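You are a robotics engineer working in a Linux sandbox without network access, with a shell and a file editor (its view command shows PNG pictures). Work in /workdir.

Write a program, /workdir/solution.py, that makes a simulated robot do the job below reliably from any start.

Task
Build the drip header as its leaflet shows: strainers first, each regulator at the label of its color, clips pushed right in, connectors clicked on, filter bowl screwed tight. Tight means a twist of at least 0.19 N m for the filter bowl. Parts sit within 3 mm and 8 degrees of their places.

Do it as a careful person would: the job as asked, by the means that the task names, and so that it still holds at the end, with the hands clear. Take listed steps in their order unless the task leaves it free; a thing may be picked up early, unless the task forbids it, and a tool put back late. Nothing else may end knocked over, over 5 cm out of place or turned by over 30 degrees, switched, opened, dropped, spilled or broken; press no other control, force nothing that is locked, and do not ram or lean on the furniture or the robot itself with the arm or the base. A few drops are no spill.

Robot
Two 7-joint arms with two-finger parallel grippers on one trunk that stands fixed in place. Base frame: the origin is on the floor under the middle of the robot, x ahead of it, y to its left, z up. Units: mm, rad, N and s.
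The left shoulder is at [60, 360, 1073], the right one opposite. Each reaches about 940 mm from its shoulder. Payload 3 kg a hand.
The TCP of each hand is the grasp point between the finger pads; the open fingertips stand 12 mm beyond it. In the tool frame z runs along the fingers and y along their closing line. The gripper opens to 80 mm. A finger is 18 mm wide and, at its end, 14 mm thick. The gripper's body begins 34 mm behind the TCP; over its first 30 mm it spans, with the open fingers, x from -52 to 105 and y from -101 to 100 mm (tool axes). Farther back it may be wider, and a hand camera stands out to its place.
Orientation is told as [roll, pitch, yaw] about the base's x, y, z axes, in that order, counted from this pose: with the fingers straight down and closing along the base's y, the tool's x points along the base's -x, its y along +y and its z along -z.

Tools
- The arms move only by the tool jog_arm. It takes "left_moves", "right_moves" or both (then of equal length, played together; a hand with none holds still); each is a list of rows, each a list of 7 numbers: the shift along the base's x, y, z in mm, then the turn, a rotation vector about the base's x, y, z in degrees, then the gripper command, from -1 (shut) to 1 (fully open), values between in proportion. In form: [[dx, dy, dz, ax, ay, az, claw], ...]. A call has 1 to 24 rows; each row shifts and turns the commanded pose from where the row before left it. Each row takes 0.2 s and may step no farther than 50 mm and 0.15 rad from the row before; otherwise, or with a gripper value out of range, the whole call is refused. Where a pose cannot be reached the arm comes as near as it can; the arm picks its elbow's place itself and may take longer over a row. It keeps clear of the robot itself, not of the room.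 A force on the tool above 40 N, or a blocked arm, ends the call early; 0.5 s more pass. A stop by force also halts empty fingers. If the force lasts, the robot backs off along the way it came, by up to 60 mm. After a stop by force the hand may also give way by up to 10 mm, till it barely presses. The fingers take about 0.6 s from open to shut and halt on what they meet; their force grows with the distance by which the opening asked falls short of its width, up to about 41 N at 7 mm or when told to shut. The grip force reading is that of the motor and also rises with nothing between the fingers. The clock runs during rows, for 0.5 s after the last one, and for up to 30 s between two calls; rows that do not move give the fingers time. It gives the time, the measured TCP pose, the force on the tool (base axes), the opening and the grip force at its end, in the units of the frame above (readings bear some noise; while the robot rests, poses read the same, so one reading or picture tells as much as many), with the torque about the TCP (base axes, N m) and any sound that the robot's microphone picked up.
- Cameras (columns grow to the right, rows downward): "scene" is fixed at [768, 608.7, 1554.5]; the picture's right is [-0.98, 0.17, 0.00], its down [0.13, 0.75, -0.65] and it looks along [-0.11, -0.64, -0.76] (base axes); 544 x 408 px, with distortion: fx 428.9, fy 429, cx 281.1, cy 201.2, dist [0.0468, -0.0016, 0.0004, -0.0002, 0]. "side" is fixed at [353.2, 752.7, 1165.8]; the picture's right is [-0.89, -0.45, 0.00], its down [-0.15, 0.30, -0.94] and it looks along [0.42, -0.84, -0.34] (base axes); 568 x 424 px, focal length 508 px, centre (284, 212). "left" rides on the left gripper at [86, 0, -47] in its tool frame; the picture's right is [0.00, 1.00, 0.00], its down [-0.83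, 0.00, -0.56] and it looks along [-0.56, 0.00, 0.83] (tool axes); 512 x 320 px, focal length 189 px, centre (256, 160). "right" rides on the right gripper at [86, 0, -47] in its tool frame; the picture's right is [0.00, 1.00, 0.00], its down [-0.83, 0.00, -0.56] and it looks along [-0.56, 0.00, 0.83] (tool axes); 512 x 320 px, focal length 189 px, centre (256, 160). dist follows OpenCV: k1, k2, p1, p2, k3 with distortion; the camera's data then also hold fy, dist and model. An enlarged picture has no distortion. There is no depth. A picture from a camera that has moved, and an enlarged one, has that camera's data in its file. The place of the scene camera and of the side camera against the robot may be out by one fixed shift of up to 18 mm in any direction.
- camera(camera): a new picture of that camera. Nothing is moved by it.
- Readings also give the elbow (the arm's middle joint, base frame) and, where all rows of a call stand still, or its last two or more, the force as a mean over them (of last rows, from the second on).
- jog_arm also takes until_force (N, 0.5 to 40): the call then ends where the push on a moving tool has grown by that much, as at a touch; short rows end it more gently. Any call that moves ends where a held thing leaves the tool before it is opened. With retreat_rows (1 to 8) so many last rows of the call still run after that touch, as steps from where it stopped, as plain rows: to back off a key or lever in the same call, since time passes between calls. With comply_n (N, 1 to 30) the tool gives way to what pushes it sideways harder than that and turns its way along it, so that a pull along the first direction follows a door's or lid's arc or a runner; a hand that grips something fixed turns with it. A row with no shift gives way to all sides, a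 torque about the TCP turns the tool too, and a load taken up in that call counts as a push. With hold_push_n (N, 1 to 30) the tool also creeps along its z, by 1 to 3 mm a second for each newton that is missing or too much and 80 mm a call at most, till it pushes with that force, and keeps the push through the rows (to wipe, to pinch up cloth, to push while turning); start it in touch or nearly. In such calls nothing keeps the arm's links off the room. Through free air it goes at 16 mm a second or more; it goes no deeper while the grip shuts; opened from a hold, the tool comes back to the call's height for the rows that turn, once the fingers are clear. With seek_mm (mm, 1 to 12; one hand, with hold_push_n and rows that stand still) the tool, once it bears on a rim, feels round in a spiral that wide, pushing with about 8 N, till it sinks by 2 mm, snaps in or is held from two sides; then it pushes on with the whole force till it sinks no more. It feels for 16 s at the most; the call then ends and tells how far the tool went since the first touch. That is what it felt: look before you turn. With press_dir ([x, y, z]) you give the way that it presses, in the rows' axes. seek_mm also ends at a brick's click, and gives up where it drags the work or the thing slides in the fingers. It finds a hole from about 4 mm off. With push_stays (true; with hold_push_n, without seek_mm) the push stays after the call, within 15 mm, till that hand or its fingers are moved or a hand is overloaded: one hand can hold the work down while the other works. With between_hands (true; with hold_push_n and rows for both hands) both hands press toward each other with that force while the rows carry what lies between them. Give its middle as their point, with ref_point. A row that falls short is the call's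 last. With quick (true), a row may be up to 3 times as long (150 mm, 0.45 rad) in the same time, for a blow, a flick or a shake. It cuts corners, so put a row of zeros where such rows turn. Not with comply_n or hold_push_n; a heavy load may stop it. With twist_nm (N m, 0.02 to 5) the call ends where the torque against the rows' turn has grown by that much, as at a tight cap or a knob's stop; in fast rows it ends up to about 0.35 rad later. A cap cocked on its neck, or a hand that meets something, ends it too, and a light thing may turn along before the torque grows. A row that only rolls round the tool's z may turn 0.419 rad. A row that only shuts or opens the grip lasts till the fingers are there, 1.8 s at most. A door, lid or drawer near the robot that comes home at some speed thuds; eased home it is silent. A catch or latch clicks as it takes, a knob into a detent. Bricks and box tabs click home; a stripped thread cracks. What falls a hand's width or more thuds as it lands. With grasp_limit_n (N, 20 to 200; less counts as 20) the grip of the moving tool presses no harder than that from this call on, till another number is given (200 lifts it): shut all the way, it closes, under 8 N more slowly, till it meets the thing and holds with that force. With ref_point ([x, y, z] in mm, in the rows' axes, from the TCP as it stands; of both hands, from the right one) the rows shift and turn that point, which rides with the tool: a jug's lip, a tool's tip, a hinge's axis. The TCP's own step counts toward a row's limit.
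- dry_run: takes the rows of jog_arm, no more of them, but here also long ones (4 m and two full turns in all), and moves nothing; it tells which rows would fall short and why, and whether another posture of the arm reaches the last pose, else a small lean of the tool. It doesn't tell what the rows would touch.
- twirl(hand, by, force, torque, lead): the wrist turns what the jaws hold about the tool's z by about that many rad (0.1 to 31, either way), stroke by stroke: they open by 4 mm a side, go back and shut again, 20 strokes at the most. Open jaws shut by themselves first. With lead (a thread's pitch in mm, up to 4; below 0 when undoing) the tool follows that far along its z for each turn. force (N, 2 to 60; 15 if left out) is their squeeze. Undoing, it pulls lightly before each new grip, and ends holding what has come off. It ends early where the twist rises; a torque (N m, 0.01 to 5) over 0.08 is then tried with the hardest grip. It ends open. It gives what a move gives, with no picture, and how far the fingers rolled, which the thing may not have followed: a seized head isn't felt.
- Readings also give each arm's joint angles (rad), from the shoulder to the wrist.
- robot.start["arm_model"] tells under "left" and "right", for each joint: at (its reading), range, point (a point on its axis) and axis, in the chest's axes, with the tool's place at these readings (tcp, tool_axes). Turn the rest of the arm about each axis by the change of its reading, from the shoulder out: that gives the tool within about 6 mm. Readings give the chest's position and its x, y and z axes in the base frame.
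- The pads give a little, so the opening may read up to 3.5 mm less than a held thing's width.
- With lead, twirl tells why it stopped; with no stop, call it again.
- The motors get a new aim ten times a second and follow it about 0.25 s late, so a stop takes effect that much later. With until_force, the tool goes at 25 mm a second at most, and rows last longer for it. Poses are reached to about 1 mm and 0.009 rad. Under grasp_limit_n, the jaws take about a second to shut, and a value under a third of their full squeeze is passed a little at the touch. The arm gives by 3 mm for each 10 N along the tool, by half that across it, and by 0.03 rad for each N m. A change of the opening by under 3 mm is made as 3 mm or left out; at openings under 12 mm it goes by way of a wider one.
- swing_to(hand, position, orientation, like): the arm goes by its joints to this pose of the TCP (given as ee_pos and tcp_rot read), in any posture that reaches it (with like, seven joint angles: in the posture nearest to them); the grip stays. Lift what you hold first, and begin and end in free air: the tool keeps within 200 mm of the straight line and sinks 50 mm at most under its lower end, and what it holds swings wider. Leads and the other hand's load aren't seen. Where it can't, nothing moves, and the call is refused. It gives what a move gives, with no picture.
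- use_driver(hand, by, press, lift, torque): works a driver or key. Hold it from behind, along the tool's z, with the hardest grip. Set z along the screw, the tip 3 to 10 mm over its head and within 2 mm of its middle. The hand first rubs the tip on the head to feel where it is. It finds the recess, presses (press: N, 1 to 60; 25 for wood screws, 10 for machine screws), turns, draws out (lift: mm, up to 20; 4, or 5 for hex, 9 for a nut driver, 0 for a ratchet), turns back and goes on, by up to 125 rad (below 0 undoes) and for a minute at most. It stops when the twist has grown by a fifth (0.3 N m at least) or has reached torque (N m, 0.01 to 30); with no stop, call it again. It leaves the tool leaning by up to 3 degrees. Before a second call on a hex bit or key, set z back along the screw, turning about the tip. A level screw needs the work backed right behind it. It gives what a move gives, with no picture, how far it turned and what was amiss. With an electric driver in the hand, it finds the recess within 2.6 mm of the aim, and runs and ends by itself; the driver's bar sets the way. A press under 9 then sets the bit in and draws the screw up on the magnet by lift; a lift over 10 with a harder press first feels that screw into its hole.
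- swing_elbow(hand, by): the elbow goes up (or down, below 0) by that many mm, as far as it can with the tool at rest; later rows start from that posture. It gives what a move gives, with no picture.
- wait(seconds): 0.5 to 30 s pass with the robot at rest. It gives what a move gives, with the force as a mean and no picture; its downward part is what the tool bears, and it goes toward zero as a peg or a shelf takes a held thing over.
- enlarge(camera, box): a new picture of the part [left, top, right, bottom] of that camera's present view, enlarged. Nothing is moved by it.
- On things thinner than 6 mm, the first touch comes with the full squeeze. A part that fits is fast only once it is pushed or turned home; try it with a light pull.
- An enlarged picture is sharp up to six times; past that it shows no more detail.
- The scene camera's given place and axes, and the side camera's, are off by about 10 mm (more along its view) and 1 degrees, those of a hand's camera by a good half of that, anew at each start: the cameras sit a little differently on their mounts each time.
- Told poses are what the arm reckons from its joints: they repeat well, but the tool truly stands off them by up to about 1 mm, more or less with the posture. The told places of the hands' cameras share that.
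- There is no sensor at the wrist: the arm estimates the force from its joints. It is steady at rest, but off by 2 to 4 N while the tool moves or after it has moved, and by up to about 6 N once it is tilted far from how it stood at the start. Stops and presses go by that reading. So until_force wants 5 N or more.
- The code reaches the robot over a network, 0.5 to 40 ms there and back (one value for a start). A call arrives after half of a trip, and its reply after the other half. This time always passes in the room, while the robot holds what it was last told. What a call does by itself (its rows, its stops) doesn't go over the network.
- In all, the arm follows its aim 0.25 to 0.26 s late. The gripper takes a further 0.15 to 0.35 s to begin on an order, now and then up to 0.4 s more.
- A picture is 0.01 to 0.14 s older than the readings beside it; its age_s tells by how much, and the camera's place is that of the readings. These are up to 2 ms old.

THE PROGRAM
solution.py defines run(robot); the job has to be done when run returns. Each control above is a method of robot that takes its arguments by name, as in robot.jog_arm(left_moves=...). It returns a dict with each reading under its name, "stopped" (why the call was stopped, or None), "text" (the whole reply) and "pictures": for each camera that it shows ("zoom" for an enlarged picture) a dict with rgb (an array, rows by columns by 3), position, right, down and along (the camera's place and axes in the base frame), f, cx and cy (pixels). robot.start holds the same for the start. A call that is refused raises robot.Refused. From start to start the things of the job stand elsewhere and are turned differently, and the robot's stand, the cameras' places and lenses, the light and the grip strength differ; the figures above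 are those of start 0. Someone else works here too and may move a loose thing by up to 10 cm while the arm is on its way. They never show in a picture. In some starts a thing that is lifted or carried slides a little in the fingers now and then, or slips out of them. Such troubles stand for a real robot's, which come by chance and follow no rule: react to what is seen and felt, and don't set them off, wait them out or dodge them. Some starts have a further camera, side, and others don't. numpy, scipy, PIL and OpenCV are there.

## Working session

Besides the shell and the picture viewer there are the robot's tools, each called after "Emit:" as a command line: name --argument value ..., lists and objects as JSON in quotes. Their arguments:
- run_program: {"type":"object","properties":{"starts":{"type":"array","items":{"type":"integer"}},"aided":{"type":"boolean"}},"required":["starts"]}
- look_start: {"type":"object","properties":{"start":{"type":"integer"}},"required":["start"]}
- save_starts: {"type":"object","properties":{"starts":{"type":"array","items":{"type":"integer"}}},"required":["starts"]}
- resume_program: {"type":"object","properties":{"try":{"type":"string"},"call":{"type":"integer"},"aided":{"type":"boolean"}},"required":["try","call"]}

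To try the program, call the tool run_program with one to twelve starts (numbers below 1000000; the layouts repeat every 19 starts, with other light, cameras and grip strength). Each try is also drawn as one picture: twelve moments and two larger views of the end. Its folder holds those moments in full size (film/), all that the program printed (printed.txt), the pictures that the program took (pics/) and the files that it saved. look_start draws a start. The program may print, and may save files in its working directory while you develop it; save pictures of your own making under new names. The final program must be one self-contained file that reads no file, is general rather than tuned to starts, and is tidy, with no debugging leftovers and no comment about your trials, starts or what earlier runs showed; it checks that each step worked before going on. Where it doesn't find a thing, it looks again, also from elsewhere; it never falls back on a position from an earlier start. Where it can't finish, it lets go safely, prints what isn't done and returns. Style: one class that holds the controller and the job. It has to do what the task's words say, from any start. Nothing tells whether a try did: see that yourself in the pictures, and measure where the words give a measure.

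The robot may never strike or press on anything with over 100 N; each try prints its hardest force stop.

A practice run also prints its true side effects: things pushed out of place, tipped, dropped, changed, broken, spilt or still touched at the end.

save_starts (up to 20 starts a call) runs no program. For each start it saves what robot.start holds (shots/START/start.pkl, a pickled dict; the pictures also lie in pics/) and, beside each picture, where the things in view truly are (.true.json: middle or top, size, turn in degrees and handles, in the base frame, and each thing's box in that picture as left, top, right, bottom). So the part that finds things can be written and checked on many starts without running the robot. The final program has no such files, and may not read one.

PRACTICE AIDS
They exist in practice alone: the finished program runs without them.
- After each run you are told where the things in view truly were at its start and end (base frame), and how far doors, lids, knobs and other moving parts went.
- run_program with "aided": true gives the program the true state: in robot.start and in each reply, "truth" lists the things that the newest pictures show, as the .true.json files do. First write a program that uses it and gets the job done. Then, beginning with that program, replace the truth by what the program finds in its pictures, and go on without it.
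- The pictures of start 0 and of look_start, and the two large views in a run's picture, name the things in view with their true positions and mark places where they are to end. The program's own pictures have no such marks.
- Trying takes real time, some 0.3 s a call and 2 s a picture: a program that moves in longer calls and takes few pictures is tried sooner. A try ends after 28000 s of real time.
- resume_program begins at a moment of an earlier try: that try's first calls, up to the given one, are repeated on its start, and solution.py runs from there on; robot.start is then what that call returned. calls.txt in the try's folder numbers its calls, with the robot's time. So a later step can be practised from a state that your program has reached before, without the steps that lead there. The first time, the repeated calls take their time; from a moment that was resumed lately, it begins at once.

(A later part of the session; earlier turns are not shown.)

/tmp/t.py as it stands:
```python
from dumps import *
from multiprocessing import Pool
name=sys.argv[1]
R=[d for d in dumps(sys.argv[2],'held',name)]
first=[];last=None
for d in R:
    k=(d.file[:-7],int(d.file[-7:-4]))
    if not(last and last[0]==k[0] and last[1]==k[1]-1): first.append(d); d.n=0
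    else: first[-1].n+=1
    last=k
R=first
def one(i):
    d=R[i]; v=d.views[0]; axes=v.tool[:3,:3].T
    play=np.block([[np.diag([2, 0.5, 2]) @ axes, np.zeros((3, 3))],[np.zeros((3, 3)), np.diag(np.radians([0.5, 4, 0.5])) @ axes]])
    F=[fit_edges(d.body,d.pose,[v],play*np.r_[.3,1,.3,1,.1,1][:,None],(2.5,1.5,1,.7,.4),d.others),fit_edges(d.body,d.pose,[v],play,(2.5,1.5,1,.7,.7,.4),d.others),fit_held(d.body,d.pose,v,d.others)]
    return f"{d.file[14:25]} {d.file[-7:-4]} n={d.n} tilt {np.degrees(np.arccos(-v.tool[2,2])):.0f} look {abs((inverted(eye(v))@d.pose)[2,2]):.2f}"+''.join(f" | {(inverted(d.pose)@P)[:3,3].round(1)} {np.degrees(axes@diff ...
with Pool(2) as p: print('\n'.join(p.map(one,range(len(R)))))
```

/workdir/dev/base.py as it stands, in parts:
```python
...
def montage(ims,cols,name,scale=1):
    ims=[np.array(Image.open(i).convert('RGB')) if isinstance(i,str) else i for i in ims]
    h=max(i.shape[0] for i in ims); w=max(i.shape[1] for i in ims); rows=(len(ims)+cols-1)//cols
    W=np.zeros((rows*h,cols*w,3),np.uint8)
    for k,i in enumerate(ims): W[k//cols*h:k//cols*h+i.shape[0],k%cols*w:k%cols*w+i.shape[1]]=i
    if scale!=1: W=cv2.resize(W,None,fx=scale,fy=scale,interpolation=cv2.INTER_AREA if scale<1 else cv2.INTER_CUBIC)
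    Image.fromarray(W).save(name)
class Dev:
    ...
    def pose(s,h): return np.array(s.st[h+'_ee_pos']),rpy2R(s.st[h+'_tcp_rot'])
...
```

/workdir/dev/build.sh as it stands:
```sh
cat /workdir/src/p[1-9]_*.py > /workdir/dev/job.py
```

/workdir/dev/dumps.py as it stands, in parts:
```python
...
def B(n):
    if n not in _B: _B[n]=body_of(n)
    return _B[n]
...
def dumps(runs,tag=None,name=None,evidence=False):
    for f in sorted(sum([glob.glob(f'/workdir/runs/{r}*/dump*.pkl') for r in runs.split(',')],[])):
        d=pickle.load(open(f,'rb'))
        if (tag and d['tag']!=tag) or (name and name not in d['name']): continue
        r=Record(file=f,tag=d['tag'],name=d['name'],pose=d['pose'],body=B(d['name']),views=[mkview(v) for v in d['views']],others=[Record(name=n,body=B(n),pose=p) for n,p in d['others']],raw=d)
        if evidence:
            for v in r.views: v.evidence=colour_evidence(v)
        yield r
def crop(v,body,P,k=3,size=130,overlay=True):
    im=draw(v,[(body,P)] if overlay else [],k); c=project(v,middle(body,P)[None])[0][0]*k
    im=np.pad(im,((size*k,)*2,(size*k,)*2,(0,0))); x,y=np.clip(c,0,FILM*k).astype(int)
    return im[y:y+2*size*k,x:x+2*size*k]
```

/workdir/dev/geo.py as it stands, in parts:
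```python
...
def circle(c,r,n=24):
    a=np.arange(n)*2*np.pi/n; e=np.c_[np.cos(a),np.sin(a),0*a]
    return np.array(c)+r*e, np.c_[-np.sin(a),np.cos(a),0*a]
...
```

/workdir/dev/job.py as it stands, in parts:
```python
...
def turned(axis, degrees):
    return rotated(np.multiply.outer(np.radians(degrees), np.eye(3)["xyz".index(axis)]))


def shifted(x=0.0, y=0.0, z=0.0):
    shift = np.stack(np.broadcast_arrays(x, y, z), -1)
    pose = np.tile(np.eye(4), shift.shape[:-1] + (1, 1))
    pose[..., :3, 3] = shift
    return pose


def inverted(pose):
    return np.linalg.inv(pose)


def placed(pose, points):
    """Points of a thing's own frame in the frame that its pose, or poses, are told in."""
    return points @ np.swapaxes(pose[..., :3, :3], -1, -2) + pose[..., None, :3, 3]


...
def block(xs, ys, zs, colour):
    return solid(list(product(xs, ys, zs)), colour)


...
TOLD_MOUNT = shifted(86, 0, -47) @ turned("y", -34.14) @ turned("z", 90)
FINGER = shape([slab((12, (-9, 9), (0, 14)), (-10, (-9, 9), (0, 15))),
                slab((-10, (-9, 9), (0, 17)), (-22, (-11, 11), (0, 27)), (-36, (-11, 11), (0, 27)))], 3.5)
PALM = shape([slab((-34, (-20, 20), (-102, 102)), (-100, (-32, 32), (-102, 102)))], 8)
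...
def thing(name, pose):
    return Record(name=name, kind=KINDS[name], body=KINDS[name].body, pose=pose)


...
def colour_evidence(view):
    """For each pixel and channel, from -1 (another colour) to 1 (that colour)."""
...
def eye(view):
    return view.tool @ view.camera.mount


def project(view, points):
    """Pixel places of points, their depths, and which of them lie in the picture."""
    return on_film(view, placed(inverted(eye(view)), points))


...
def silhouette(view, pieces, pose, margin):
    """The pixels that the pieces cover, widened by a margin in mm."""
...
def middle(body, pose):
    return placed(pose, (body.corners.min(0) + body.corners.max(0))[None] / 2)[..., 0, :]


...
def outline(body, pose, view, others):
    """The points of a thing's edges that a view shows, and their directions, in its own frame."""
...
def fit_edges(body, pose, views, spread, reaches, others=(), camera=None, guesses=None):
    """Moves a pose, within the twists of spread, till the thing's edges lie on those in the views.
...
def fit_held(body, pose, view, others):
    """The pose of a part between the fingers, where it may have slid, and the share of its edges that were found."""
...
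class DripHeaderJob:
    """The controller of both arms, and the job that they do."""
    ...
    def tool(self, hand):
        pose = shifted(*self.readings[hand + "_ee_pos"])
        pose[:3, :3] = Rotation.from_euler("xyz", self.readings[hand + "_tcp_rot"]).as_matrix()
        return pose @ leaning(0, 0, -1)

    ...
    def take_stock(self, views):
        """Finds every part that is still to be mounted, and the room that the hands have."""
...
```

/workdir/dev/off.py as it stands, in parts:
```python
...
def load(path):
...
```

```bash
cd /workdir && cat > dev/surveys.py <<'EOF'
# replays of the re-surveys of earlier runs
from dumps import *
import re,os
job.log=lambda *a:None
def surveys(runs):
    out=[]
    for run in sorted(sum([glob.glob(f'/workdir/runs/{r}*') for r in runs.split(',')],[])):
        pics=sorted(glob.glob(run+'/pics/*_zoom.json'),key=lambda f:int(os.path.basename(f).split('_')[0]))
        times=[float(l.split()[1]) for l in open(run+'/calls.txt') if 'enlarge' in l]
        if len(pics)!=len(times): continue
        fs=[json.load(open(p))['f'] for p in pics]
        for s in sorted(glob.glob(run+'/state*.pkl')):
            t=int(s[-8:-4]); k=max(i for i,x in enumerate(times) if x<t+1.05)
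            if k>=11 and all(abs(f-257.2)<1 for f in fs[k-11:k+1]): out.append((s,pics[k-11:k+1]))
    return out
def rebuild(s,pics):
    S=pickle.load(open(s,'rb')); j=DripHeaderJob(Record(start=pickle.load(open('/workdir/shots/0/start.pkl','rb'))))
    j.fixed=[Record(name=n,pose=p,body=B(n)) if n in('header','rack') else thing(n,p) for n,p in S['fixed']]
    j.loose=[thing(n,p) for n,p in S['loose']]; j.header,j.headers,j.cameras,j.places=j.fixed[0],S['headers'],S['cameras'],S['places']; j.bench=j.header.pose[2,3]
    j.bare=np.kron(S['bare'],np.ones((5,5))).astype(np.float32); j.terrain=(np.kron(S['terrain'].astype(np.float32),np.ones((5,5)))+j.bench).astype(np.float32)
    V=[]
    for i,p in enumerate(pics):
        d=json.load(open(p)); E=np.eye(4); E[:3,:3]=Rotation.from_matrix(np.c_[d['right'],d['down'],d['along']]).as_matrix(); E[:3,3]=d['position']
        hand='left' if i<6 else 'right'
        v=Record(hand=hand,tool=E@inverted(TOLD_MOUNT),camera=j.cameras[hand],f=d['f'],centre=np.array([d['cx'],d['cy']]))
        v.rgb=cv2.imread(p[:-4]+'png')[...,::-1].copy(); v.smooth=cv2.GaussianBlur(v.rgb.astype(np.float32),(0,0),.7)
        v.own_hand=[Record(body=FINGER,pose=v.tool@turned('z',a)@shifted(y=40)) for a in(0,180)]+[Record(body=PALM,pose=v.tool)]; v.open=~np.any([silhouette(v,e.body.pieces,e.pose,1) for e in v.own_hand],0)
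        v.evidence=colour_evidence(v); V.append(v)
    return j,V
EOF
cat > /tmp/s1.py <<'EOF'
from surveys import *
S=surveys('029_start25'); print([s[-8:-4] for s,_ in S])
j,V=rebuild(*S[1])
p=[p for p in j.loose if p.name=='strainer'][0]; c=middle(p.body,p.pose)
ims=[]
for v in V:
    if project(v,c[None])[2][0]:
        ims.append(np.hstack([crop(v,p.body,p.pose,4,45,False),crop(v,p.body,p.pose,4,45)]))
montage(ims,2,'/tmp/a.png')
EOF
dev/py /tmp/s1.py
```

```text
['0228', '0460', '0561', '0657', '0756', '0852', '0947', '1046', '1148', '1434', '1711', '2044']
```

View /tmp/a.png

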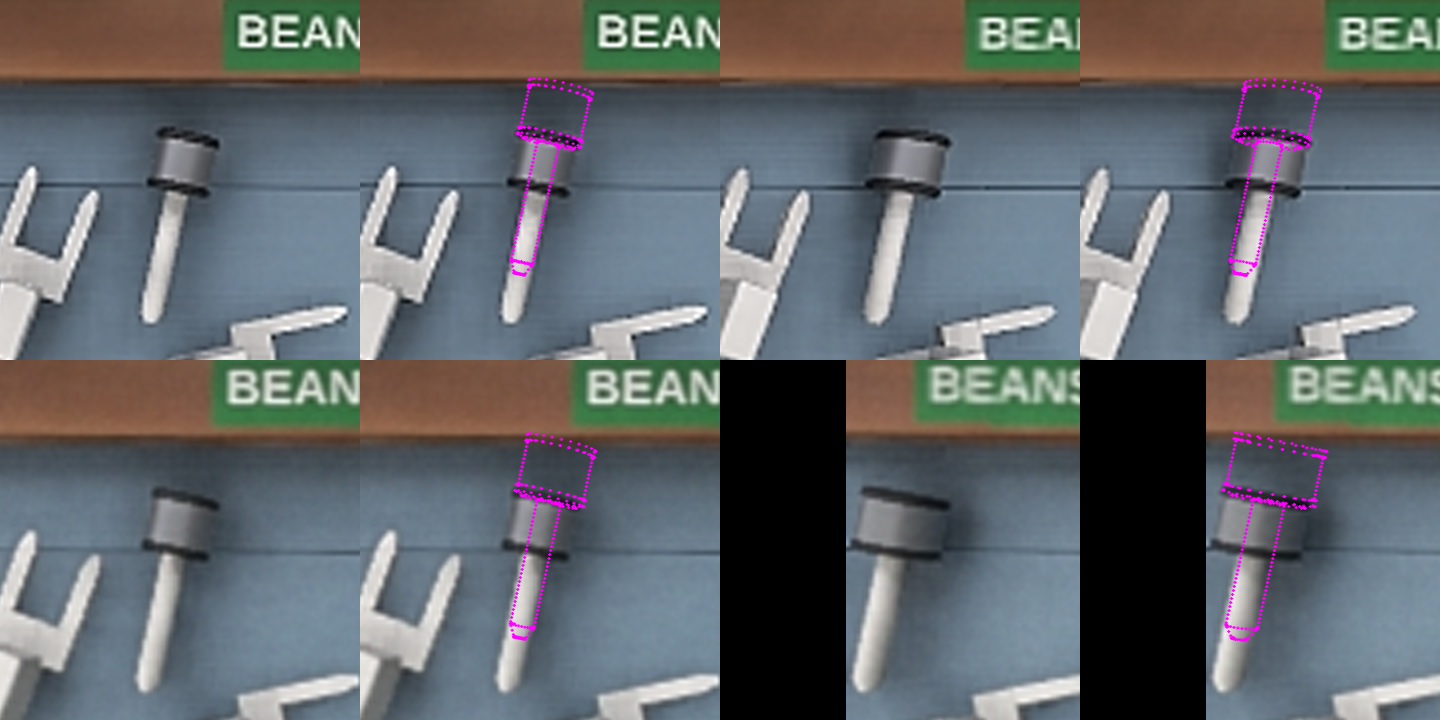

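```bash
cd /workdir && cat > /tmp/s2.py <<'EOF'
from surveys import *
from multiprocessing import Pool
S=surveys('019,022,028,029')
seen=set(); R=[]
for s,p in S:
    st=pickle.load(open(s,'rb'))
    key=(s[:-14],tuple(sorted((n,tuple((P[:2,3]/25).round())) for n,P in st['loose'] if abs(P[2,2])<.9 and n not in('connector',))))
    if key in seen: continue
    seen.add(key); R.append((s,p))
def one(a):
    j,V=rebuild(*a); old=j.loose; L=[]; job.log=lambda *w:L.append(w); t=time.time()
    j.take_stock(V)
    return a[0][14:]+f' {len(j.loose)}/{len(j.places)} {time.time()-t:.0f}s '+' | '.join(l[0][:5]+' '+w for l in L for w in l[2:] if float(w.split('/')[-1])<0.6 or (abs(float(w.split()[-2]))<.9 and l[0] not in('connector','bowl')))
with Pool(2) as p:
    for r in p.imap(one,R): print(r,flush=True)
EOF
sh dev/build.sh; time dev/py /tmp/s2.py
```

```text
022_start20/state0759.pkl 7/7 17s conne [ 647. -240.  753.] 0.00 0.70/0.58 | conne [ 625. -329.  753.] 0.00 0.68/0.58 | conne [ 702. -219.  762.] 1.00 0.57/0.58 | conne [ 644. -171.  753.] 0.00 0.68/0.52 | bowl [913. 275. 766.] 0.00 0.65/0.46
022_start24/state0568.pkl 10/10 27s conne [ 632. -430.  753.] 0.00 0.70/0.58 | conne [ 641. -121.  753.] 0.00 0.63/0.54 | conne [ 637. -221.  755.] 0.00 0.66/0.50 | clip [666. -35. 751.] 1.00 0.78/0.43 | clip [656.  42. 751.] 1.00 0.76/0.42
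022_start33/state0608.pkl 11/11 31s yello [ 935. -228.  754.] 0.00 0.66/0.60 | conne [ 779. -190.  753.] 0.00 0.70/0.52 | conne [ 715. -325.  752.] 0.00 0.66/0.52 | conne [ 705. -223.  753.] 0.00 0.67/0.50 | conne [ 785. -333.  752.] 0.00 0.77/0.40 | scree [677. 127. 771.] 1.00 0.56/0.56
022_start53/state0870.pkl 4/4 12s conne [733. -44. 753.] 0.00 0.64/0.47 | conne [708. -51. 753.] 0.00 0.48/0.43
028_start39/state0748.pkl 7/7 14s conne [ 647. -240.  753.] 0.00 0.67/0.58 | conne [ 645. -171.  754.] 0.00 0.69/0.53 | conne [ 702. -300.  754.] 0.00 0.47/0.59 | bowl [911. 273. 766.] 0.00 0.58/0.59 | clip [685. -57. 750.] 1.00 0.78/0.54
028_start43/state0729.pkl 7/7 14s conne [ 640. -120.  755.] 0.03 0.69/0.51 | conne [ 635. -219.  753.] 0.00 0.63/0.48
028_start45/state0391.pkl 16/16 29s yello [ 863. -250.  754.] 0.00 0.73/0.63 | blue  [ 746. -478.  754.] 0.00 0.80/0.61 | conne [ 670. -156.  753.] 0.00 0.75/0.57 | conne [ 582. -258.  753.] 0.00 0.65/0.53
028_start45/state1149.pkl 1/1 4s 
028_start52/state0531.pkl 11/11 32s yello [ 930. -325.  755.] 0.00 0.65/0.68 | conne [ 778. -192.  753.] 0.00 0.73/0.54 | conne [ 783. -335.  754.] 0.00 0.73/0.53 | conne [ 705. -225.  754.] 0.00 0.62/0.57 | conne [ 714. -327.  754.] 0.00 0.49/0.59 | scree [675. 127. 772.] 1.00 0.57/0.56 | clip [755. -34. 748.] 1.00 0.81/0.50 | clip [704.  25. 748.] 1.00 0.71/0.49
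028_start52/state0633.pkl 11/11 30s yello [ 946. -346.  754.] 0.00 0.76/0.72 | conne [ 784. -335.  753.] 0.00 0.76/0.59 | conne [ 778. -192.  753.] 0.00 0.62/0.57 | scree [675. 127. 770.] 1.00 0.59/0.57 | clip [704.  25. 748.] 1.00 0.80/0.53
028_start52/state0733.pkl 11/11 27s yello [ 965. -364.  753.] 0.00 0.68/0.78 | conne [ 783. -335.  753.] 0.00 0.77/0.58 | conne [ 778. -193.  753.] 0.00 0.68/0.58 | scree [675. 127. 770.] 1.00 0.58/0.57 | clip [704.  25. 748.] 1.00 0.80/0.50
028_start52/state0837.pkl 11/11 24s yello [ 934. -333.  755.] -0.07 0.65/0.73 | conne [ 783. -335.  753.] 0.00 0.73/0.54 | conne [ 778. -192.  753.] 0.00 0.72/0.54 | conne [ 714. -327.  754.] 0.00 0.52/0.57 | scree [675. 126. 770.] 1.00 0.59/0.53 | clip [704.  25. 748.] 1.00 0.72/0.57
028_start52/state1042.pkl 11/11 26s yello [ 926. -338.  754.] 0.00 0.73/0.67 | conne [ 783. -335.  754.] 0.00 0.76/0.58 | conne [ 778. -193.  754.] 0.00 0.69/0.59 | scree [675. 127. 771.] 1.00 0.57/0.55 | clip [704.  25. 749.] 1.00 0.79/0.59 | clip [755. -33. 748.] 1.00 0.73/0.56
028_start52/state1142.pkl 11/11 21s yello [ 937. -365.  754.] 0.00 0.66/0.70 | conne [ 778. -192.  753.] 0.00 0.74/0.55 | conne [ 704. -225.  753.] 0.00 0.63/0.59 | conne [ 783. -335.  753.] 0.00 0.72/0.54 | scree [675. 127. 771.] 1.00 0.58/0.54 | clip [755. -34. 748.] 1.00 0.81/0.59 | clip [704.  25. 748.] 1.00 0.71/0.56
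028_start52/state1688.pkl 3/3 10s scree [675. 127. 771.] 1.00 0.57/0.54
028_start72/state0635.pkl 8/8 19s conne [ 753. -338.  754.] 0.00 0.65/0.56 | conne [732. -45. 752.] 0.00 0.73/0.51 | conne [ 636. -205.  752.] 0.00 0.69/0.49 | conne [ 655. -107.  752.] 0.00 0.64/0.50 | bowl [915. 363. 765.] 0.00 0.41/0.47 | scree [677. 215. 770.] 1.00 0.60/0.58 | clip [645.  54. 748.] 1.00 0.79/0.57
029_start21/state0643.pkl 9/9 18s conne [ 660. -239.  754.] 0.00 0.71/0.57 | conne [645. -94. 754.] 0.00 0.64/0.54
029_start23/state0640.pkl 9/9 13s conne [ 588. -217.  753.] 0.00 0.70/0.59 | clip [ 882. -258.  753.] 0.03 0.49/0.37
029_start23/state0963.pkl 7/7 14s clip [ 880. -266.  761.] 0.06 0.40/0.40
029_start25/state0228.pkl 18/18 40s red r [ 735. -262.  767.] 0.38 0.81/0.71 | blue  [ 769. -483.  754.] 0.00 0.81/0.74 | conne [ 680. -285.  753.] 0.00 0.61/0.59 | strai [684.  36. 751.] 0.00 0.71/0.37
029_start25/state1148.pkl 15/15 38s red r [ 735. -262.  768.] 0.38 0.81/0.68 | blue  [ 768. -483.  755.] 0.00 0.81/0.70 | conne [ 668. -526.  754.] 0.00 0.69/0.59 | strai [684.  36. 751.] 0.00 0.73/0.34
029_start25/state1434.pkl 15/15 35s red r [ 735. -261.  768.] 0.39 0.80/0.66 | blue  [ 768. -483.  754.] 0.00 0.82/0.65 | conne [ 681. -284.  753.] 0.00 0.61/0.59 | conne [ 585. -247.  754.] 0.00 0.66/0.56 | strai [623. -59. 752.] 0.00 0.54/0.49
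029_start25/state1711.pkl 11/11 20s blue  [ 886. -534.  755.] 0.00 0.70/0.61 | conne [ 680. -285.  753.] 0.00 0.61/0.58 | conne [ 585. -247.  755.] 0.00 0.66/0.54
029_start25/state2044.pkl 9/9 12s conne [ 585. -247.  755.] 0.00 0.67/0.58 | conne [ 680. -285.  753.] 0.00 0.63/0.59
029_start37/state0570.pkl 10/10 12s clip [ 677. -141.  748.] 1.00 0.70/0.55
029_start50/state0802.pkl 9/9 16s conne [ 659. -243.  754.] 0.00 0.64/0.50
real	5m6.660s
user	9m51.007s
sys	0m5.720s
```

```bash
cd /workdir && grep -v "^ base\|^ seated\|^ eased\|^ pushed\|^connector\|^screen\|^bowl\|^clip\|^ turn" runs/028_start52/log.txt | sed -n '/ERRAND 531/,/insert clip/p' | cut -c1-200; echo; grep -v "^ base\|^ seated\|^ eased\|^ pushed\|^connector\|^screen\|^bowl\|^clip\|^ turn\|regulator 1" runs/029_start25/log.txt | sed -n '/ERRAND 1046/,/insert clip/p' | cut -c1-200
```

```text
ERRAND 531.8 set_down yellow regulator right 9.26 [ 750.   -393.    755.81] 74 [ 928.48 -324.36  759.26] [ 0.64 -0.01 -0.77] [-0.  0. -1.]
 hover [0.76 0.37 0.01] [-0.03  0.   -0.01] 0.77 0.95
 hover [0.6  0.35 0.12] [-0.04 -0.   -0.01] 0.82 0.94
 grip 73.6 34.7
  stop 572.2 stopped in row 6 (right hand): the held thing left the tool; the commanded pose is now the measured one
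SETBACK 572.2 the right arm was stopped: stopped in row 6 (right hand): the held thing left the tool; the commanded pose is now the measured one
yellow regulator 1 [ 948. -346.  754.] 0.00 0.76/0.71
ERRAND 633.6 drag yellow regulator right 66.29 [ 998.05 -382.27  755.81] 80 [ 927.92 -387.3   785.55] [ 0.66 -0.24 -0.71] [ 0.66 -0.24 -0.71]
 hover [0.23 0.14 0.27] [-0.03 -0.04 -0.  ] 0.75 0.91
 hover [ 0.42 -0.19  0.4 ] [-0.03 -0.04 -0.01] 0.81 0.92
yellow regulator 1 [ 966. -363.  753.] 0.00 0.68/0.75
ERRAND 733.2 drag yellow regulator right 63.42 [ 963.69 -361.28  755.81] 80 [ 930.35 -393.95  784.82] [ 0.63 -0.53 -0.57] [ 0.63 -0.53 -0.57]
 hover [ 0.12 -0.33 -0.  ] [-0.02 -0.03 -0.01] 0.77 0.94
 hover [ 0.22 -0.35  0.15] [-0.02 -0.03 -0.01] 0.83 0.94
yellow regulator 1 [ 935. -332.  753.] 0.00 0.62/0.61
ERRAND 837.1 drag yellow regulator right 63.24 [ 976.35 -378.43  755.81] 80 [ 923.31 -375.99  785.55] [ 0.7  -0.12 -0.71] [ 0.7  -0.12 -0.71]
 hover [ 0.57 -0.22  2.29] [-0.05 -0.04 -0.  ] 0.75 0.91
 hover [ 0.63 -0.17  2.63] [-0.05 -0.05 -0.  ] 0.79 0.95
yellow regulator 1 [ 943. -358.  754.] 0.00 0.77/0.74
ERRAND 940.0 drag yellow regulator right 60.8 [ 950.47 -367.36  755.81] 0 [ 939.42 -356.    785.55] [ 0.71  0.   -0.71] [ 0.71  0.   -0.71]
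 hover [ 0.37  0.35 -0.8 ] [-0.   -0.   -0.01] 0.73 0.92
 hover [ 0.57  0.29 -0.44] [-0.01 -0.01 -0.01] 0.74 0.92
yellow regulator 1 [ 927. -338.  754.] 0.00 0.73/0.67
ERRAND 1042.3 drag yellow regulator right 34.48 [ 953.98 -398.79  755.81] 0 [ 923.46 -335.58  785.55] [ 0.71  0.   -0.71] [ 0.71  0.   -0.71]
 hover [ 0.35  0.17 -0.36] [-0.01 -0.01 -0.01] 0.73 0.91
 hover [ 0.56 -0.13  0.01] [-0.03 -0.02 -0.01] 0.74 0.91
yellow regulator 1 [ 939. -365.  754.] 0.00 0.66/0.71
ERRAND 1142.0 set_down yellow regulator right 17.43 [ 770.   -393.    755.81] 74 [ 938.32 -364.63  762.54] [ 0.7   0.31 -0.64] [-0.  0. -1.]
 hover [ 0.33  0.2  -0.17] [-0.03 -0.01 -0.01] 0.76 0.95
 hover [ 0.45  0.06 -0.48] [-0.04 -0.02 -0.01] 0.84 0.95
 grip 73.6 34.4
 grip 73.6 35.3
 held [-0.88 -0.56  0.65] [0.42 0.08 0.38] 0.95
ERRAND 1196.1 insert yellow regulator right 0.75 -130.0 26 [ 770.43 -439.89  758.6 ] [ 0.    0.71 -0.71] [ 0.71 -0.   -0.71]
 hover [ 0.09  0.16 -0.96] [0.01 0.   0.01] 0.72 0.98
 hover [ 0.18  0.35 -0.81] [0.02 0.   0.01] 0.81 0.96
 grip 25.2 34.8
 grip 25.2 35.0
 held [-0.88  0.14  1.45] [ 0.    0.58 -0.01] 0.98
ERRAND 1235.2 insert clip right 0.15 -195.0 11.6 [734.52 -36.26 757.61] [ 0.57  0.06 -0.82] [ 0.57 -0.   -0.82]

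ERRAND 1046.7 set_down strainer left 6.99 [695.48 324.84 750.12] 6.8 [661.17  40.32 757.12] [ 0.  0. -1.] [ 0. -0. -1.]
 hover [-14.3    3.15  -1.71] [ 0.    0.01 -0.  ] 0.5 0.92
 hover [-14.99   3.33  -0.77] [ 0.01  0.02 -0.  ] 0.54 0.93
SETBACK 1095.5 something is in the way of the strainer
strainer 1 [684.  36. 750.] 0.00 0.73/0.36
ERRAND 1148.6 insert strainer right 8.34 -130.0 6.8 [658.48  41.02 757.12] [ 0.41 -0.08 -0.91] [ 0.78 -0.45 -0.42]
 hover [ 1.77 -0.91 -0.19] [ 0.    0.01 -0.  ] 0.64 0.7
 hover [ 1.66 -0.98  0.54] [ 0.    0.01 -0.  ] 0.64 0.7
 grip 5.6 35.9
 grip 5.6 36.1
 held [ 2.18  0.35 -4.19] [ 0.05 -2.   -0.08] 0.44
 grip 5.6 36.5
 held [-13.66  -0.19   0.01] [-0.09  3.05  0.21] 0.62
 grip 5.6 35.9
 held [-2.25  0.01 -0.76] [-0.06 -0.16  0.13] 0.7
 grip 5.6 35.3
 held [ 0.11 -0.17 -0.04] [-0.24  1.64  0.55] 0.72
 grip 5.6 36.1
 held [-0.59  0.04 -0.81] [-0.07 -3.93  0.13] 0.62
 grip 5.6 36.3
 held [-0.94 -0.07  1.76] [ 0.07 -0.57 -0.16] 0.64
 grip 5.6 36.3
 held [ 0.17  0.04 -0.49] [ 0.04 -0.6  -0.07] 0.61
 grip 5.6 36.1
 held [ 0.31  0.02 -0.46] [ 0.1  -0.59 -0.19] 0.64
 grip 5.6 36.3
 held [-0.21  0.12  0.42] [-0.15 -0.47  0.29] 0.65
 grip 5.6 35.6
 held [-0.01 -0.17  0.02] [ 0.09  0.45 -0.12] 0.67
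SETBACK 1297.1 the strainer does not go into its place
SETBACK 1368.6 the right arm fell short
strainer 1 [623. -59. 751.] 0.00 0.56/0.58
ERRAND 1434.3 insert strainer right 5.25 -130.0 6.8 [645.43 -46.92 757.12] [-0.37 -0.2  -0.91] [ 0.78 -0.45 -0.42]
 hover [ 0.29 -0.41 -1.87] [ 0.01 -0.01 -0.  ] 0.42 0.85
 hover [ 0.2  -0.24 -2.83] [ 0.01 -0.01 -0.  ] 0.46 0.88
 grip 5.3 35.9
 grip 5.3 35.6
 held [-0.37 -0.07  2.15] [-0.    0.1   0.02] 0.75
ERRAND 1494.2 insert green regulator right 0.07 0.0 26 [ 867.91 -423.77  786.22] [ 0.53 -0.21 -0.82] [ 0.54  0.2  -0.82]
 hover [ 0.08 -0.13 -0.11] [-0.  0.  0.] 0.65 0.95
 hover [-0.04 -0.06  0.32] [ 0.  0. -0.] 0.74 0.95
 grip 25.1 35.7
 grip 25.1 36.0
 held [ 0.29 -0.76  0.15] [0.54 0.17 0.36] 0.88
ERRAND 1535.8 insert red regulator right 3.74 -65.0 26 [ 735.45 -255.31  773.41] [ 0.   -0.03 -1.  ] [ 0.58  0.69 -0.42]
 hover [ 0.46 -0.78  0.93] [-0.03 -0.    0.  ] 0.75 0.95
 hover [ 0.37 -0.9   1.17] [-0.04 -0.    0.  ] 0.82 0.95
 grip 25.1 35.6
 grip 25.1 36.1
 held [-0.08  0.89 -0.46] [-0.03 -1.16  0.05] 0.82
ERRAND 1577.4 insert yellow regulator right 0.02 -130.0 26 [ 821.75 -340.14  786.22] [ 0.57 -0.01 -0.82] [ 0.54  0.2  -0.82]
 hover [ 0.51 -0.35 -0.02] [-0. -0.  0.] 0.59 0.95
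 hover [ 0.34 -0.31  0.16] [-0.    0.    0.01] 0.69 0.93
 grip 25.1 36.0
 grip 24.8 36.2
 held [-7.1  -0.55 10.47] [-0.04 -0.85 -0.04] 0.83
ERRAND 1619.4 insert blue regulator right 1.21 -195.0 26 [ 768.84 -492.59  758.72] [ 0.01  0.42 -0.91] [-0.16  0.89 -0.42]
 hover [-0.19  0.31 -0.02] [ 0.05 -0.    0.  ] 0.75 0.95
 hover [-0.24  0.19 -0.06] [ 0.05 -0.    0.  ] 0.82 0.95
 grip 25.1 35.7
  stop 1644.7 stopped in row 5 (right hand): the held thing left the tool; the commanded pose is now the measured one
SETBACK 1644.7 the right arm was stopped: stopped in row 5 (right hand): the held thing left the tool; the commanded pose is now the measured one
ERRAND 1711.3 insert blue regulator right 0.86 -195.0 26 [ 879.91 -528.8   758.72] [ 0.51 -0.49 -0.71] [-0.24  0.66 -0.71]
 hover [ 0.81 -0.81 -0.49] [-0.02 -0.02  0.  ] 0.77 0.95
 hover [ 0.87 -0.93 -0.67] [-0.02 -0.03  0.  ] 0.83 0.96
 grip 25.1 36.1
 grip 25.1 35.8
 held [-0.49  0.14  1.19] [ 0.07  0.97 -0.07] 0.81
ERRAND 1772.9 insert clip right 1.14 -195.0 11.6 [627.37  28.77 757.02] [ 0.11 -0.56 -0.82] [ 0.57  0.   -0.82]
```

```bash
cd /workdir && for r in runs/019* runs/022* runs/028* runs/029*; do awk -v r=$r '/^ERRAND/{e=$0; k=$4; if($5=="regulator")k=$4" "$5} /left the tool/&&/^  stop/{print r, substr(e,8,130); print "    ", substr($0,1,40); p=1} p&&index($0,k" ")==1{print "    ",substr($0,1,170); p=0}' $r/log.txt; done
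```

```text
runs/022_start53 781.9 insert connector right 3.84 0.0 26.9 [ 653.7  -103.09  757.07] [-0.42  0.39 -0.82] [ 0.81  0.14 -0.57]
       stop 800.7 stopped in row 5 (right han
     connector 2 [734. -44. 752.] 0.00 0.64/0.40 [708. -51. 753.] 0.00 0.49/0.44
runs/028_start52 531.8 set_down yellow regulator right 9.26 [ 750.   -393.    755.81] 74 [ 928.48 -324.36  759.26] [ 0.64 -0.01 -0.77] [-0.  0. -1.
       stop 572.2 stopped in row 6 (right han
     yellow regulator 1 [ 948. -346.  754.] 0.00 0.76/0.71
runs/028_start72 551.7 set_down clip left 4.14 [689.87  89.92 739.7 ] 11.6 [716.2  104.19 756.5 ] [ 0.  0. -1.] [ 0.  0. -1.]
       stop 577.2 stopped in row 5 (left hand
     clip 2 [647.  54. 748.] 1.00 0.81/0.65 [622. 235. 748.] 1.00 0.78/0.56
runs/029_start21 559.8 insert clip left 0.81 -195.0 11.6 [653.16 159.09 756.76] [ 0.5   0.5  -0.71] [ 0.71 -0.   -0.71]
       stop 575.6 stopped in row 5 (left hand
     clip 3 [636.  -9. 749.] 1.00 0.85/0.85 [648.  64. 749.] 1.00 0.83/0.84 [669. 175. 749.] 1.00 0.83/0.83
runs/029_start23 541.6 insert clip right 1.68 0.0 11.6 [ 655.22 -132.38  756.5 ] [ 0.1   0.33 -0.94] [ 0.34 -0.   -0.94]
       stop 566.3 stopped in row 5 (right han
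     clip 3 [659.  39. 749.] 1.00 0.81/0.73 [ 670. -199.  749.] 1.00 0.74/0.66 [ 884. -258.  752.] -0.12 0.45/0.47
runs/029_start25 114.6 insert strainer right 0.02 0.0 6.8 [612.93 246.56 795.22] [ 0.39  0.42 -0.82] [ 0.54  0.2  -0.82]
       stop 163.0 stopped in row 9 (right han
     strainer 4 [752. 183. 770.] 1.00 0.71/0.70 [608. 152. 769.] 1.00 0.63/0.74 [675. 202. 770.] 1.00 0.65/0.72 [685.  36. 750.] 0.00 0.70/0.36
runs/029_start25 1619.4 insert blue regulator right 1.21 -195.0 26 [ 768.84 -492.59  758.72] [ 0.01  0.42 -0.91] [-0.16  0.89 -0.42]
       stop 1644.7 stopped in row 5 (right ha
     blue regulator 1 [ 886. -535.  755.] 0.00 0.69/0.62
runs/029_start50 1156.1 insert connector left 0.68 0.0 26.9 [ 674.94 -192.65  756.75] [ 0.61 -0.35 -0.71] [ 0.71  0.   -0.71]
       stop 1180.0 stopped in row 5 (left han
     connector 1 [ 679. -190.  753.] 0.00 0.57/0.57
```

```bash
cd /workdir && for n in strainer clip regulator connector screen bowl; do echo == $n; dev/py /tmp/t.py $n 022,028,029 | awk -F'|' '{split($3,a," "); split($4,b," "); pe=a[length(a)]; me=b[length(b)]; if (me-pe>0.07 || pe<0.7 || $1!~/n=0/) print}' | cut -c1-175; done
```

```text
== strainer
022_start20 002 n=0 tilt 35 look 1.00 | [0.1 0.3 0. ]   0.2 0.64 | [ 0.2  0.3 -0.9]   0.6 0.62 | [-0.2  0.3  1.5]  -0.2 0.76
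022_start31 006 n=0 tilt 35 look 1.00 | [-0.1 -0.2 -0. ]   0.0 0.62 | [-0.1 -0.2 -0.1]   0.0 0.62 | [-0.  -0.3  0.2]  -0.3 0.67
022_start33 002 n=0 tilt 35 look 1.00 | [ 0.6 -0.4 -0.2]   0.4 0.60 | [ 0.5 -0.6 -2. ]   1.0 0.65 | [ 0.5 -0.6 -2.1]   1.0 0.66
022_start33 014 n=0 tilt 35 look 1.00 | [-0.3 -0.1  0.1]   0.1 0.71 | [-0.3 -0.1  0. ]   0.1 0.69 | [-0.3 -0.1  0.1]   0.1 0.71
022_start53 011 n=1 tilt 35 look 1.00 | [-0.3 -0.2  0.2]   0.0 0.66 | [-0.2 -0.2  0.4]  -0.0 0.66 | [-0.4 -0.2 -0.4]   0.3 0.68
028_start29 011 n=7 tilt 35 look 1.00 | [ 0.2 -0.2 -0.4]  -0.5 0.41 | [ 0.3 -0.1 -0.3]  -0.8 0.41 | [-1.7 -2.8  0.7]   0.6 0.64
028_start39 002 n=1 tilt 35 look 1.00 | [0.1 0.4 0.1]  -0.3 0.77 | [0.  0.4 0.7]  -0.6 0.77 | [0.1 0.4 0.3]  -0.5 0.79
028_start39 009 n=0 tilt 45 look 0.19 | [0.1 0.4 0.1]   1.0 0.66 | [-1.2 -0.7  0. ]   2.9 0.67 | [1.4 1.5 0.2]   0.2 0.76
028_start43 002 n=0 tilt 35 look 1.00 | [-0.3 -0.4 -0.2]  -0.1 0.64 | [-0.2 -0.4 -0.5]  -0.0 0.61 | [-0.5 -0.3  1.1]  -0.5 0.68
028_start43 005 n=0 tilt 35 look 1.00 | [-0.3 -0.3 -0.2]  -0.1 0.61 | [-0.3 -0.4 -0.8]   0.2 0.61 | [-0.3 -0.4 -0.6]   0.2 0.64
028_start43 008 n=0 tilt 35 look 1.00 | [ 0.4 -0.6 -0. ]   0.3 0.64 | [ 0.5 -0.5 -0.7]   0.6 0.66 | [ 0.4 -0.6  0.2]   0.3 0.66
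028_start45 008 n=9 tilt 45 look 0.19 | [0.5 0.2 0.3]   0.5 0.68 | [-0.6 -0.5  0.3]   1.9 0.66 | [1.8 1.1 0.3]  -0.8 0.77
028_start52 013 n=0 tilt 35 look 1.00 | [ 0.4  0.4 -0.8]  -0.1 0.65 | [ 0.1  0.6 -2.3]  -0.2 0.68 | [ 0.   0.6 -2.1]  -0.5 0.76
029_start23 005 n=0 tilt 35 look 1.00 | [ 0.5 -0.2  0.2]  -0.1 0.65 | [ 0.5 -0.2  0.4]  -0.1 0.63 | [ 0.5 -0.2  0.1]  -0.0 0.65
029_start23 011 n=0 tilt 35 look 1.00 | [-0.1 -0.7 -0.2]   0.1 0.64 | [-0.3 -0.9 -1.7]   0.6 0.63 | [ 0.1 -0.7  0.2]   0.1 0.66
029_start25 021 n=9 tilt 65 look 0.16 | [ 0.1  0.3 -0.6]  -0.3 0.37 | [-0.7  0.1 -0.3]  -3.5 0.37 | [-1.5 -0.2 -1.2]   3.8 0.43
029_start30 002 n=0 tilt 35 look 1.00 | [-0.1  0.   0.1]   0.1 0.66 | [-0.1  0.  -0.1]   0.2 0.69 | [-0.2  0.  -0.1]   0.2 0.69
== clip
022_start31 036 n=0 tilt 20 look 0.58 | [-0.3 -0.4  0.6]  -0.0 0.69 | [-2.2 -0.3  1.9]  -0.8 0.66 | [-0.1 -0.4  0.4]   0.1 0.77
028_start45 046 n=0 tilt 45 look 0.98 | [ 0.3 -0.9 -0. ]   0.1 0.80 | [ 0.4 -0.9 -0.1]   0.5 0.80 | [ 0.6 -0.9 -0.8]   4.3 0.88
028_start52 037 n=0 tilt 35 look 1.00 | [ 0.2 -0.3 -0.5]   0.1 0.83 | [ 0.1 -0.2 -0.6]   0.4 0.80 | [-0.1 -0.2 -0.3]  -0.5 0.93
029_start21 026 n=1 tilt 45 look 0.98 | [ 0.   0.2 -0.4]  -0.1 0.45 | [-0.1  0.1 -5.8]  -5.0 0.80 | [ 0.1  0.1 -6.3]  -1.7 0.78
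029_start22 026 n=0 tilt 20 look 0.97 | [ 0.1  0.  -0.4]   0.1 0.90 | [ 0.2  0.  -0.4]  -0.7 0.83 | [ 0.   0.  -0.5]   0.3 0.91
029_start23 031 n=0 tilt 0 look 0.83 | [-0.1  0.6  0.4]  -0.0 0.45 | [-1.3  0.6  1. ]  -1.1 0.60 | [-2.6  0.6 -2.7]   4.1 0.79
029_start25 054 n=9 tilt 45 look 0.98 | [-0.8 -0.2 -2.6]  -0.1 0.75 | [-1.  -0.2 -3.7]  -3.3 0.79 | [-0.9 -0.2 -4.5]   0.3 0.91
029_start25 066 n=0 tilt 45 look 0.98 | [-0.5  0.5  0. ]   0.0 0.83 | [-0.3  0.5 -0.5]   1.0 0.81 | [-0.4  0.5 -0.3]   0.7 0.90
029_start37 032 n=9 tilt 45 look 0.98 | [ 0.1  1.  -0.2]   0.1 0.79 | [ 0.1  1.  -0.4]   0.4 0.80 | [ 0.3  1.  -1.2]   4.4 0.89
029_start37 044 n=0 tilt 45 look 0.98 | [-0.   0.7 -0.3]  -0.0 0.79 | [-0.   0.7 -0.4]   0.2 0.80 | [ 0.2  0.7 -1. ]   3.2 0.88
029_start50 035 n=9 tilt 20 look 0.59 | [-0.4 -0.1  0.2]   0.2 0.65 | [-2.5  0.5  1.1]  -0.8 0.72 | [-3.6  0.2 -1.1]   4.3 0.87
== regulator
022_start31 028 n=0 tilt 0 look 0.55 | [ 1.3 -0.   0.4]  -0.2 0.65 | [ 2.8 -0.  -0. ]   0.7 0.74 | [ 0.3  0.  -2. ]  -2.3 0.86
028_start45 037 n=0 tilt 55 look 0.01 | [ 0.9  0.3 -0.1]  -0.3 0.70 | [1.5 0.3 0. ]  -0.8 0.69 | [1.9 0.2 0.2]  -1.3 0.73
028_start72 014 n=0 tilt 55 look 0.02 | [-0.1  0.1  0.2]   0.4 0.67 | [-0.6 -0.2  0.2]   1.5 0.69 | [-0.5 -0.2  0.2]   1.3 0.73
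029_start25 043 n=0 tilt 35 look 1.00 | [-0.4  0.5 -0.6]  -0.4 0.44 | [ 2.6  0.1 -2.3]   1.5 0.48 | [ -0.5   0.4 -12.7]  -0.8 0.82
029_start35 016 n=0 tilt 45 look 0.19 | [1.2 0.  0.6]  -0.4 0.69 | [ 1.6 -0.   0.6]  -0.7 0.68 | [ 1.6 -0.   0.5]  -1.0 0.73
029_start50 027 n=0 tilt 0 look 0.56 | [0.7 0.  0.5]  -0.1 0.49 | [-3.6  0.4  0.6]  -4.2 0.56 | [ 1.6  0.  -2.3]  -1.5 0.85
== connector
022_start20 047 n=0 tilt 45 look 0.17 | [ 0.9 -1.1 -0.3]   0.3 0.74 | [-0.5 -1.1 -0.4]   0.6 0.60 | [ 0.9 -1.1 -0.3]   0.5 0.70
022_start20 053 n=0 tilt 45 look 0.18 | [ 1.  -0.8 -0.1]   0.0 0.68 | [ 1.2 -0.8  0. ]  -0.0 0.69 | [ 1.2 -0.8 -0. ]  -0.0 0.70
022_start28 046 n=0 tilt 45 look 0.18 | [ 0.4  0.1 -1. ]   0.8 0.62 | [ 0.4  0.2 -1.1]   1.8 0.64 | [ 1.6  0.  -1. ]   1.7 0.78
022_start28 051 n=0 tilt 45 look 0.19 | [ 0.5  0.3 -0.8]   0.7 0.77 | [-0.6 -0.9 -0.9]   1.0 0.70 | [ 0.5  0.3 -0.8]   1.1 0.77
022_start53 053 n=0 tilt 45 look 0.19 | [ 0.5 -0.1 -0.4]  -0.3 0.59 | [ 1.3 -0.1 -0.3]  -0.9 0.63 | [ 1.2 -0.2 -0.2]   2.9 0.78
028_start39 055 n=0 tilt 45 look 0.18 | [ 1.  -0.   0.1]  -0.1 0.68 | [ 1.2 -0.1  0.1]  -0.2 0.68 | [ 1.2 -0.1  0.1]  -0.2 0.68
028_start43 044 n=0 tilt 45 look 0.18 | [ 0.4 -0.1 -0.7]   0.4 0.68 | [ 0.4 -0.1 -0.7]   0.7 0.68 | [ 0.5 -0.1 -0.6]   1.1 0.71
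028_start52 053 n=0 tilt 55 look 0.01 | [ 0.7  0.  -0.6]   0.2 0.70 | [ 0.7  0.  -0.6]   0.3 0.69 | [ 2.2 -0.1 -0.1]   0.7 0.82
028_start72 041 n=0 tilt 45 look 0.19 | [ 0.6 -0.1  0.4]   0.0 0.70 | [ 2.  -0.1  0.9]  -1.1 0.68 | [ 0.9 -0.1  0.5]   0.2 0.74
029_start21 052 n=0 tilt 45 look 0.19 | [-0.6  0.1 -0.6]   0.5 0.65 | [-0.9  0.1 -0.6]   0.7 0.65 | [ 1.   0.4 -0.5]   0.9 0.74
029_start22 041 n=0 tilt 45 look 0.19 | [-0.6  0.4 -0.6]   0.2 0.67 | [-0.8  0.4 -0.6]   0.2 0.70 | [ 1.1  0.6 -0.5]   0.2 0.78
029_start22 044 n=0 tilt 45 look 0.19 | [ 0.9 -0.3 -0.2]  -0.1 0.77 | [-0.2 -0.2 -0.3]  -0.5 0.64 | [ 1.  -0.3 -0.2]  -0.2 0.76
029_start35 053 n=0 tilt 45 look 0.19 | [ 0.4  0.4 -0.1]  -0.0 0.67 | [ 0.4  0.4 -0.1]   0.0 0.68 | [ 0.3  0.4 -0.2]  -0.2 0.72
029_start50 063 n=0 tilt 55 look 0.02 | [ 1.   0.1 -0.2]  -0.1 0.71 | [ 1.4  0.1 -0.1]   0.0 0.74 | [ 1.9  0.1 -0. ]  -0.0 0.81
== screen
028_start43 055 n=0 tilt 35 look 1.00 | [-0.1 -1.4  0.2]  -0.2 0.36 | [-0.4 -1.6  5.4]  -1.5 0.54 | [ 0.1 -1.2  0.7]  -2.6 0.79
== bowl
022_start28 057 n=0 tilt 65 look 0.16 | [-0.5 -0.   0.1]   0.0 0.93 | [-1.   0.1 -0.1]   0.1 0.86 | [-1.  -0.1  0.4]  -1.2 1.00
028_start29 062 n=0 tilt 35 look 1.00 | [ 0.5 -0.3 -0.2]  -1.0 0.72 | [ 0.6 -0.4  0.6]  -1.2 0.69 | [-0.4  0.2 -2. ]  -0.2 0.76
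028_start43 060 n=0 tilt 35 look 1.00 | [ 0.5 -0.5  0.5]   0.0 0.65 | [ 0.5 -0.5  2.4]  -0.0 0.69 | [ 0.4 -0.6 -0.1]  -1.0 0.81
029_start22 055 n=0 tilt 55 look 0.02 | [-0.6  0.1  0.2]   0.3 0.94 | [-0.8  0.1 -0.4]   1.9 0.87 | [-1.   0.2  0.3]   0.1 0.95
029_start50 079 n=0 tilt 35 look 1.00 | [-0.2  0.1  0.5]   0.2 0.66 | [-0.1  0.2  2.5]  -0.4 0.69 | [-0.3  0.4  1.2]  -1.6 0.85
```

```bash
cd /workdir && cat > /tmp/h1.py <<'EOF'
from dumps import *
ims=[]
for run,k in (('029_start37',32),('029_start50',35),('029_start25',54)):
    d=[d for d in dumps(run,'held','clip') if int(d.file[-7:-4])==k][0]; v=d.views[0]
    axes=v.tool[:3,:3].T
    play=np.block([[np.diag([2, 0.5, 2]) @ axes, np.zeros((3, 3))],[np.zeros((3, 3)), np.diag(np.radians([0.5, 4, 0.5])) @ axes]])
    A=fit_edges(d.body,d.pose,[v],play,(2.5,1.5,1,.7,.7,.4),d.others)[0]; M=fit_held(d.body,d.pose,v,d.others)[0]
    def dr(P,ov=True):
        k=3; im=cv2.resize(v.rgb,None,fx=k,fy=k,interpolation=cv2.INTER_CUBIC)
        if ov:
            p,_=outline(d.body,P,v,[])
            for u in project(v,placed(P,p))[0]: cv2.circle(im,tuple(np.round((u*k-.5)*8).astype(int).tolist()),12,(255,0,255),-1,cv2.LINE_AA,3)
        x,y=(project(v,middle(d.body,d.pose)[None])[0][0]*k).astype(int); im=np.pad(im,((400,400),(400,400),(0,0)))
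        return im[y+400-330:y+400+330,x+400-180:x+400+180]
    ims.append(np.hstack([dr(A,False),dr(A),dr(M)]))
cv2.imwrite('/tmp/a.png',np.vstack(ims)[...,::-1])
EOF
dev/py /tmp/h1.py
```

```text
(no output)
```

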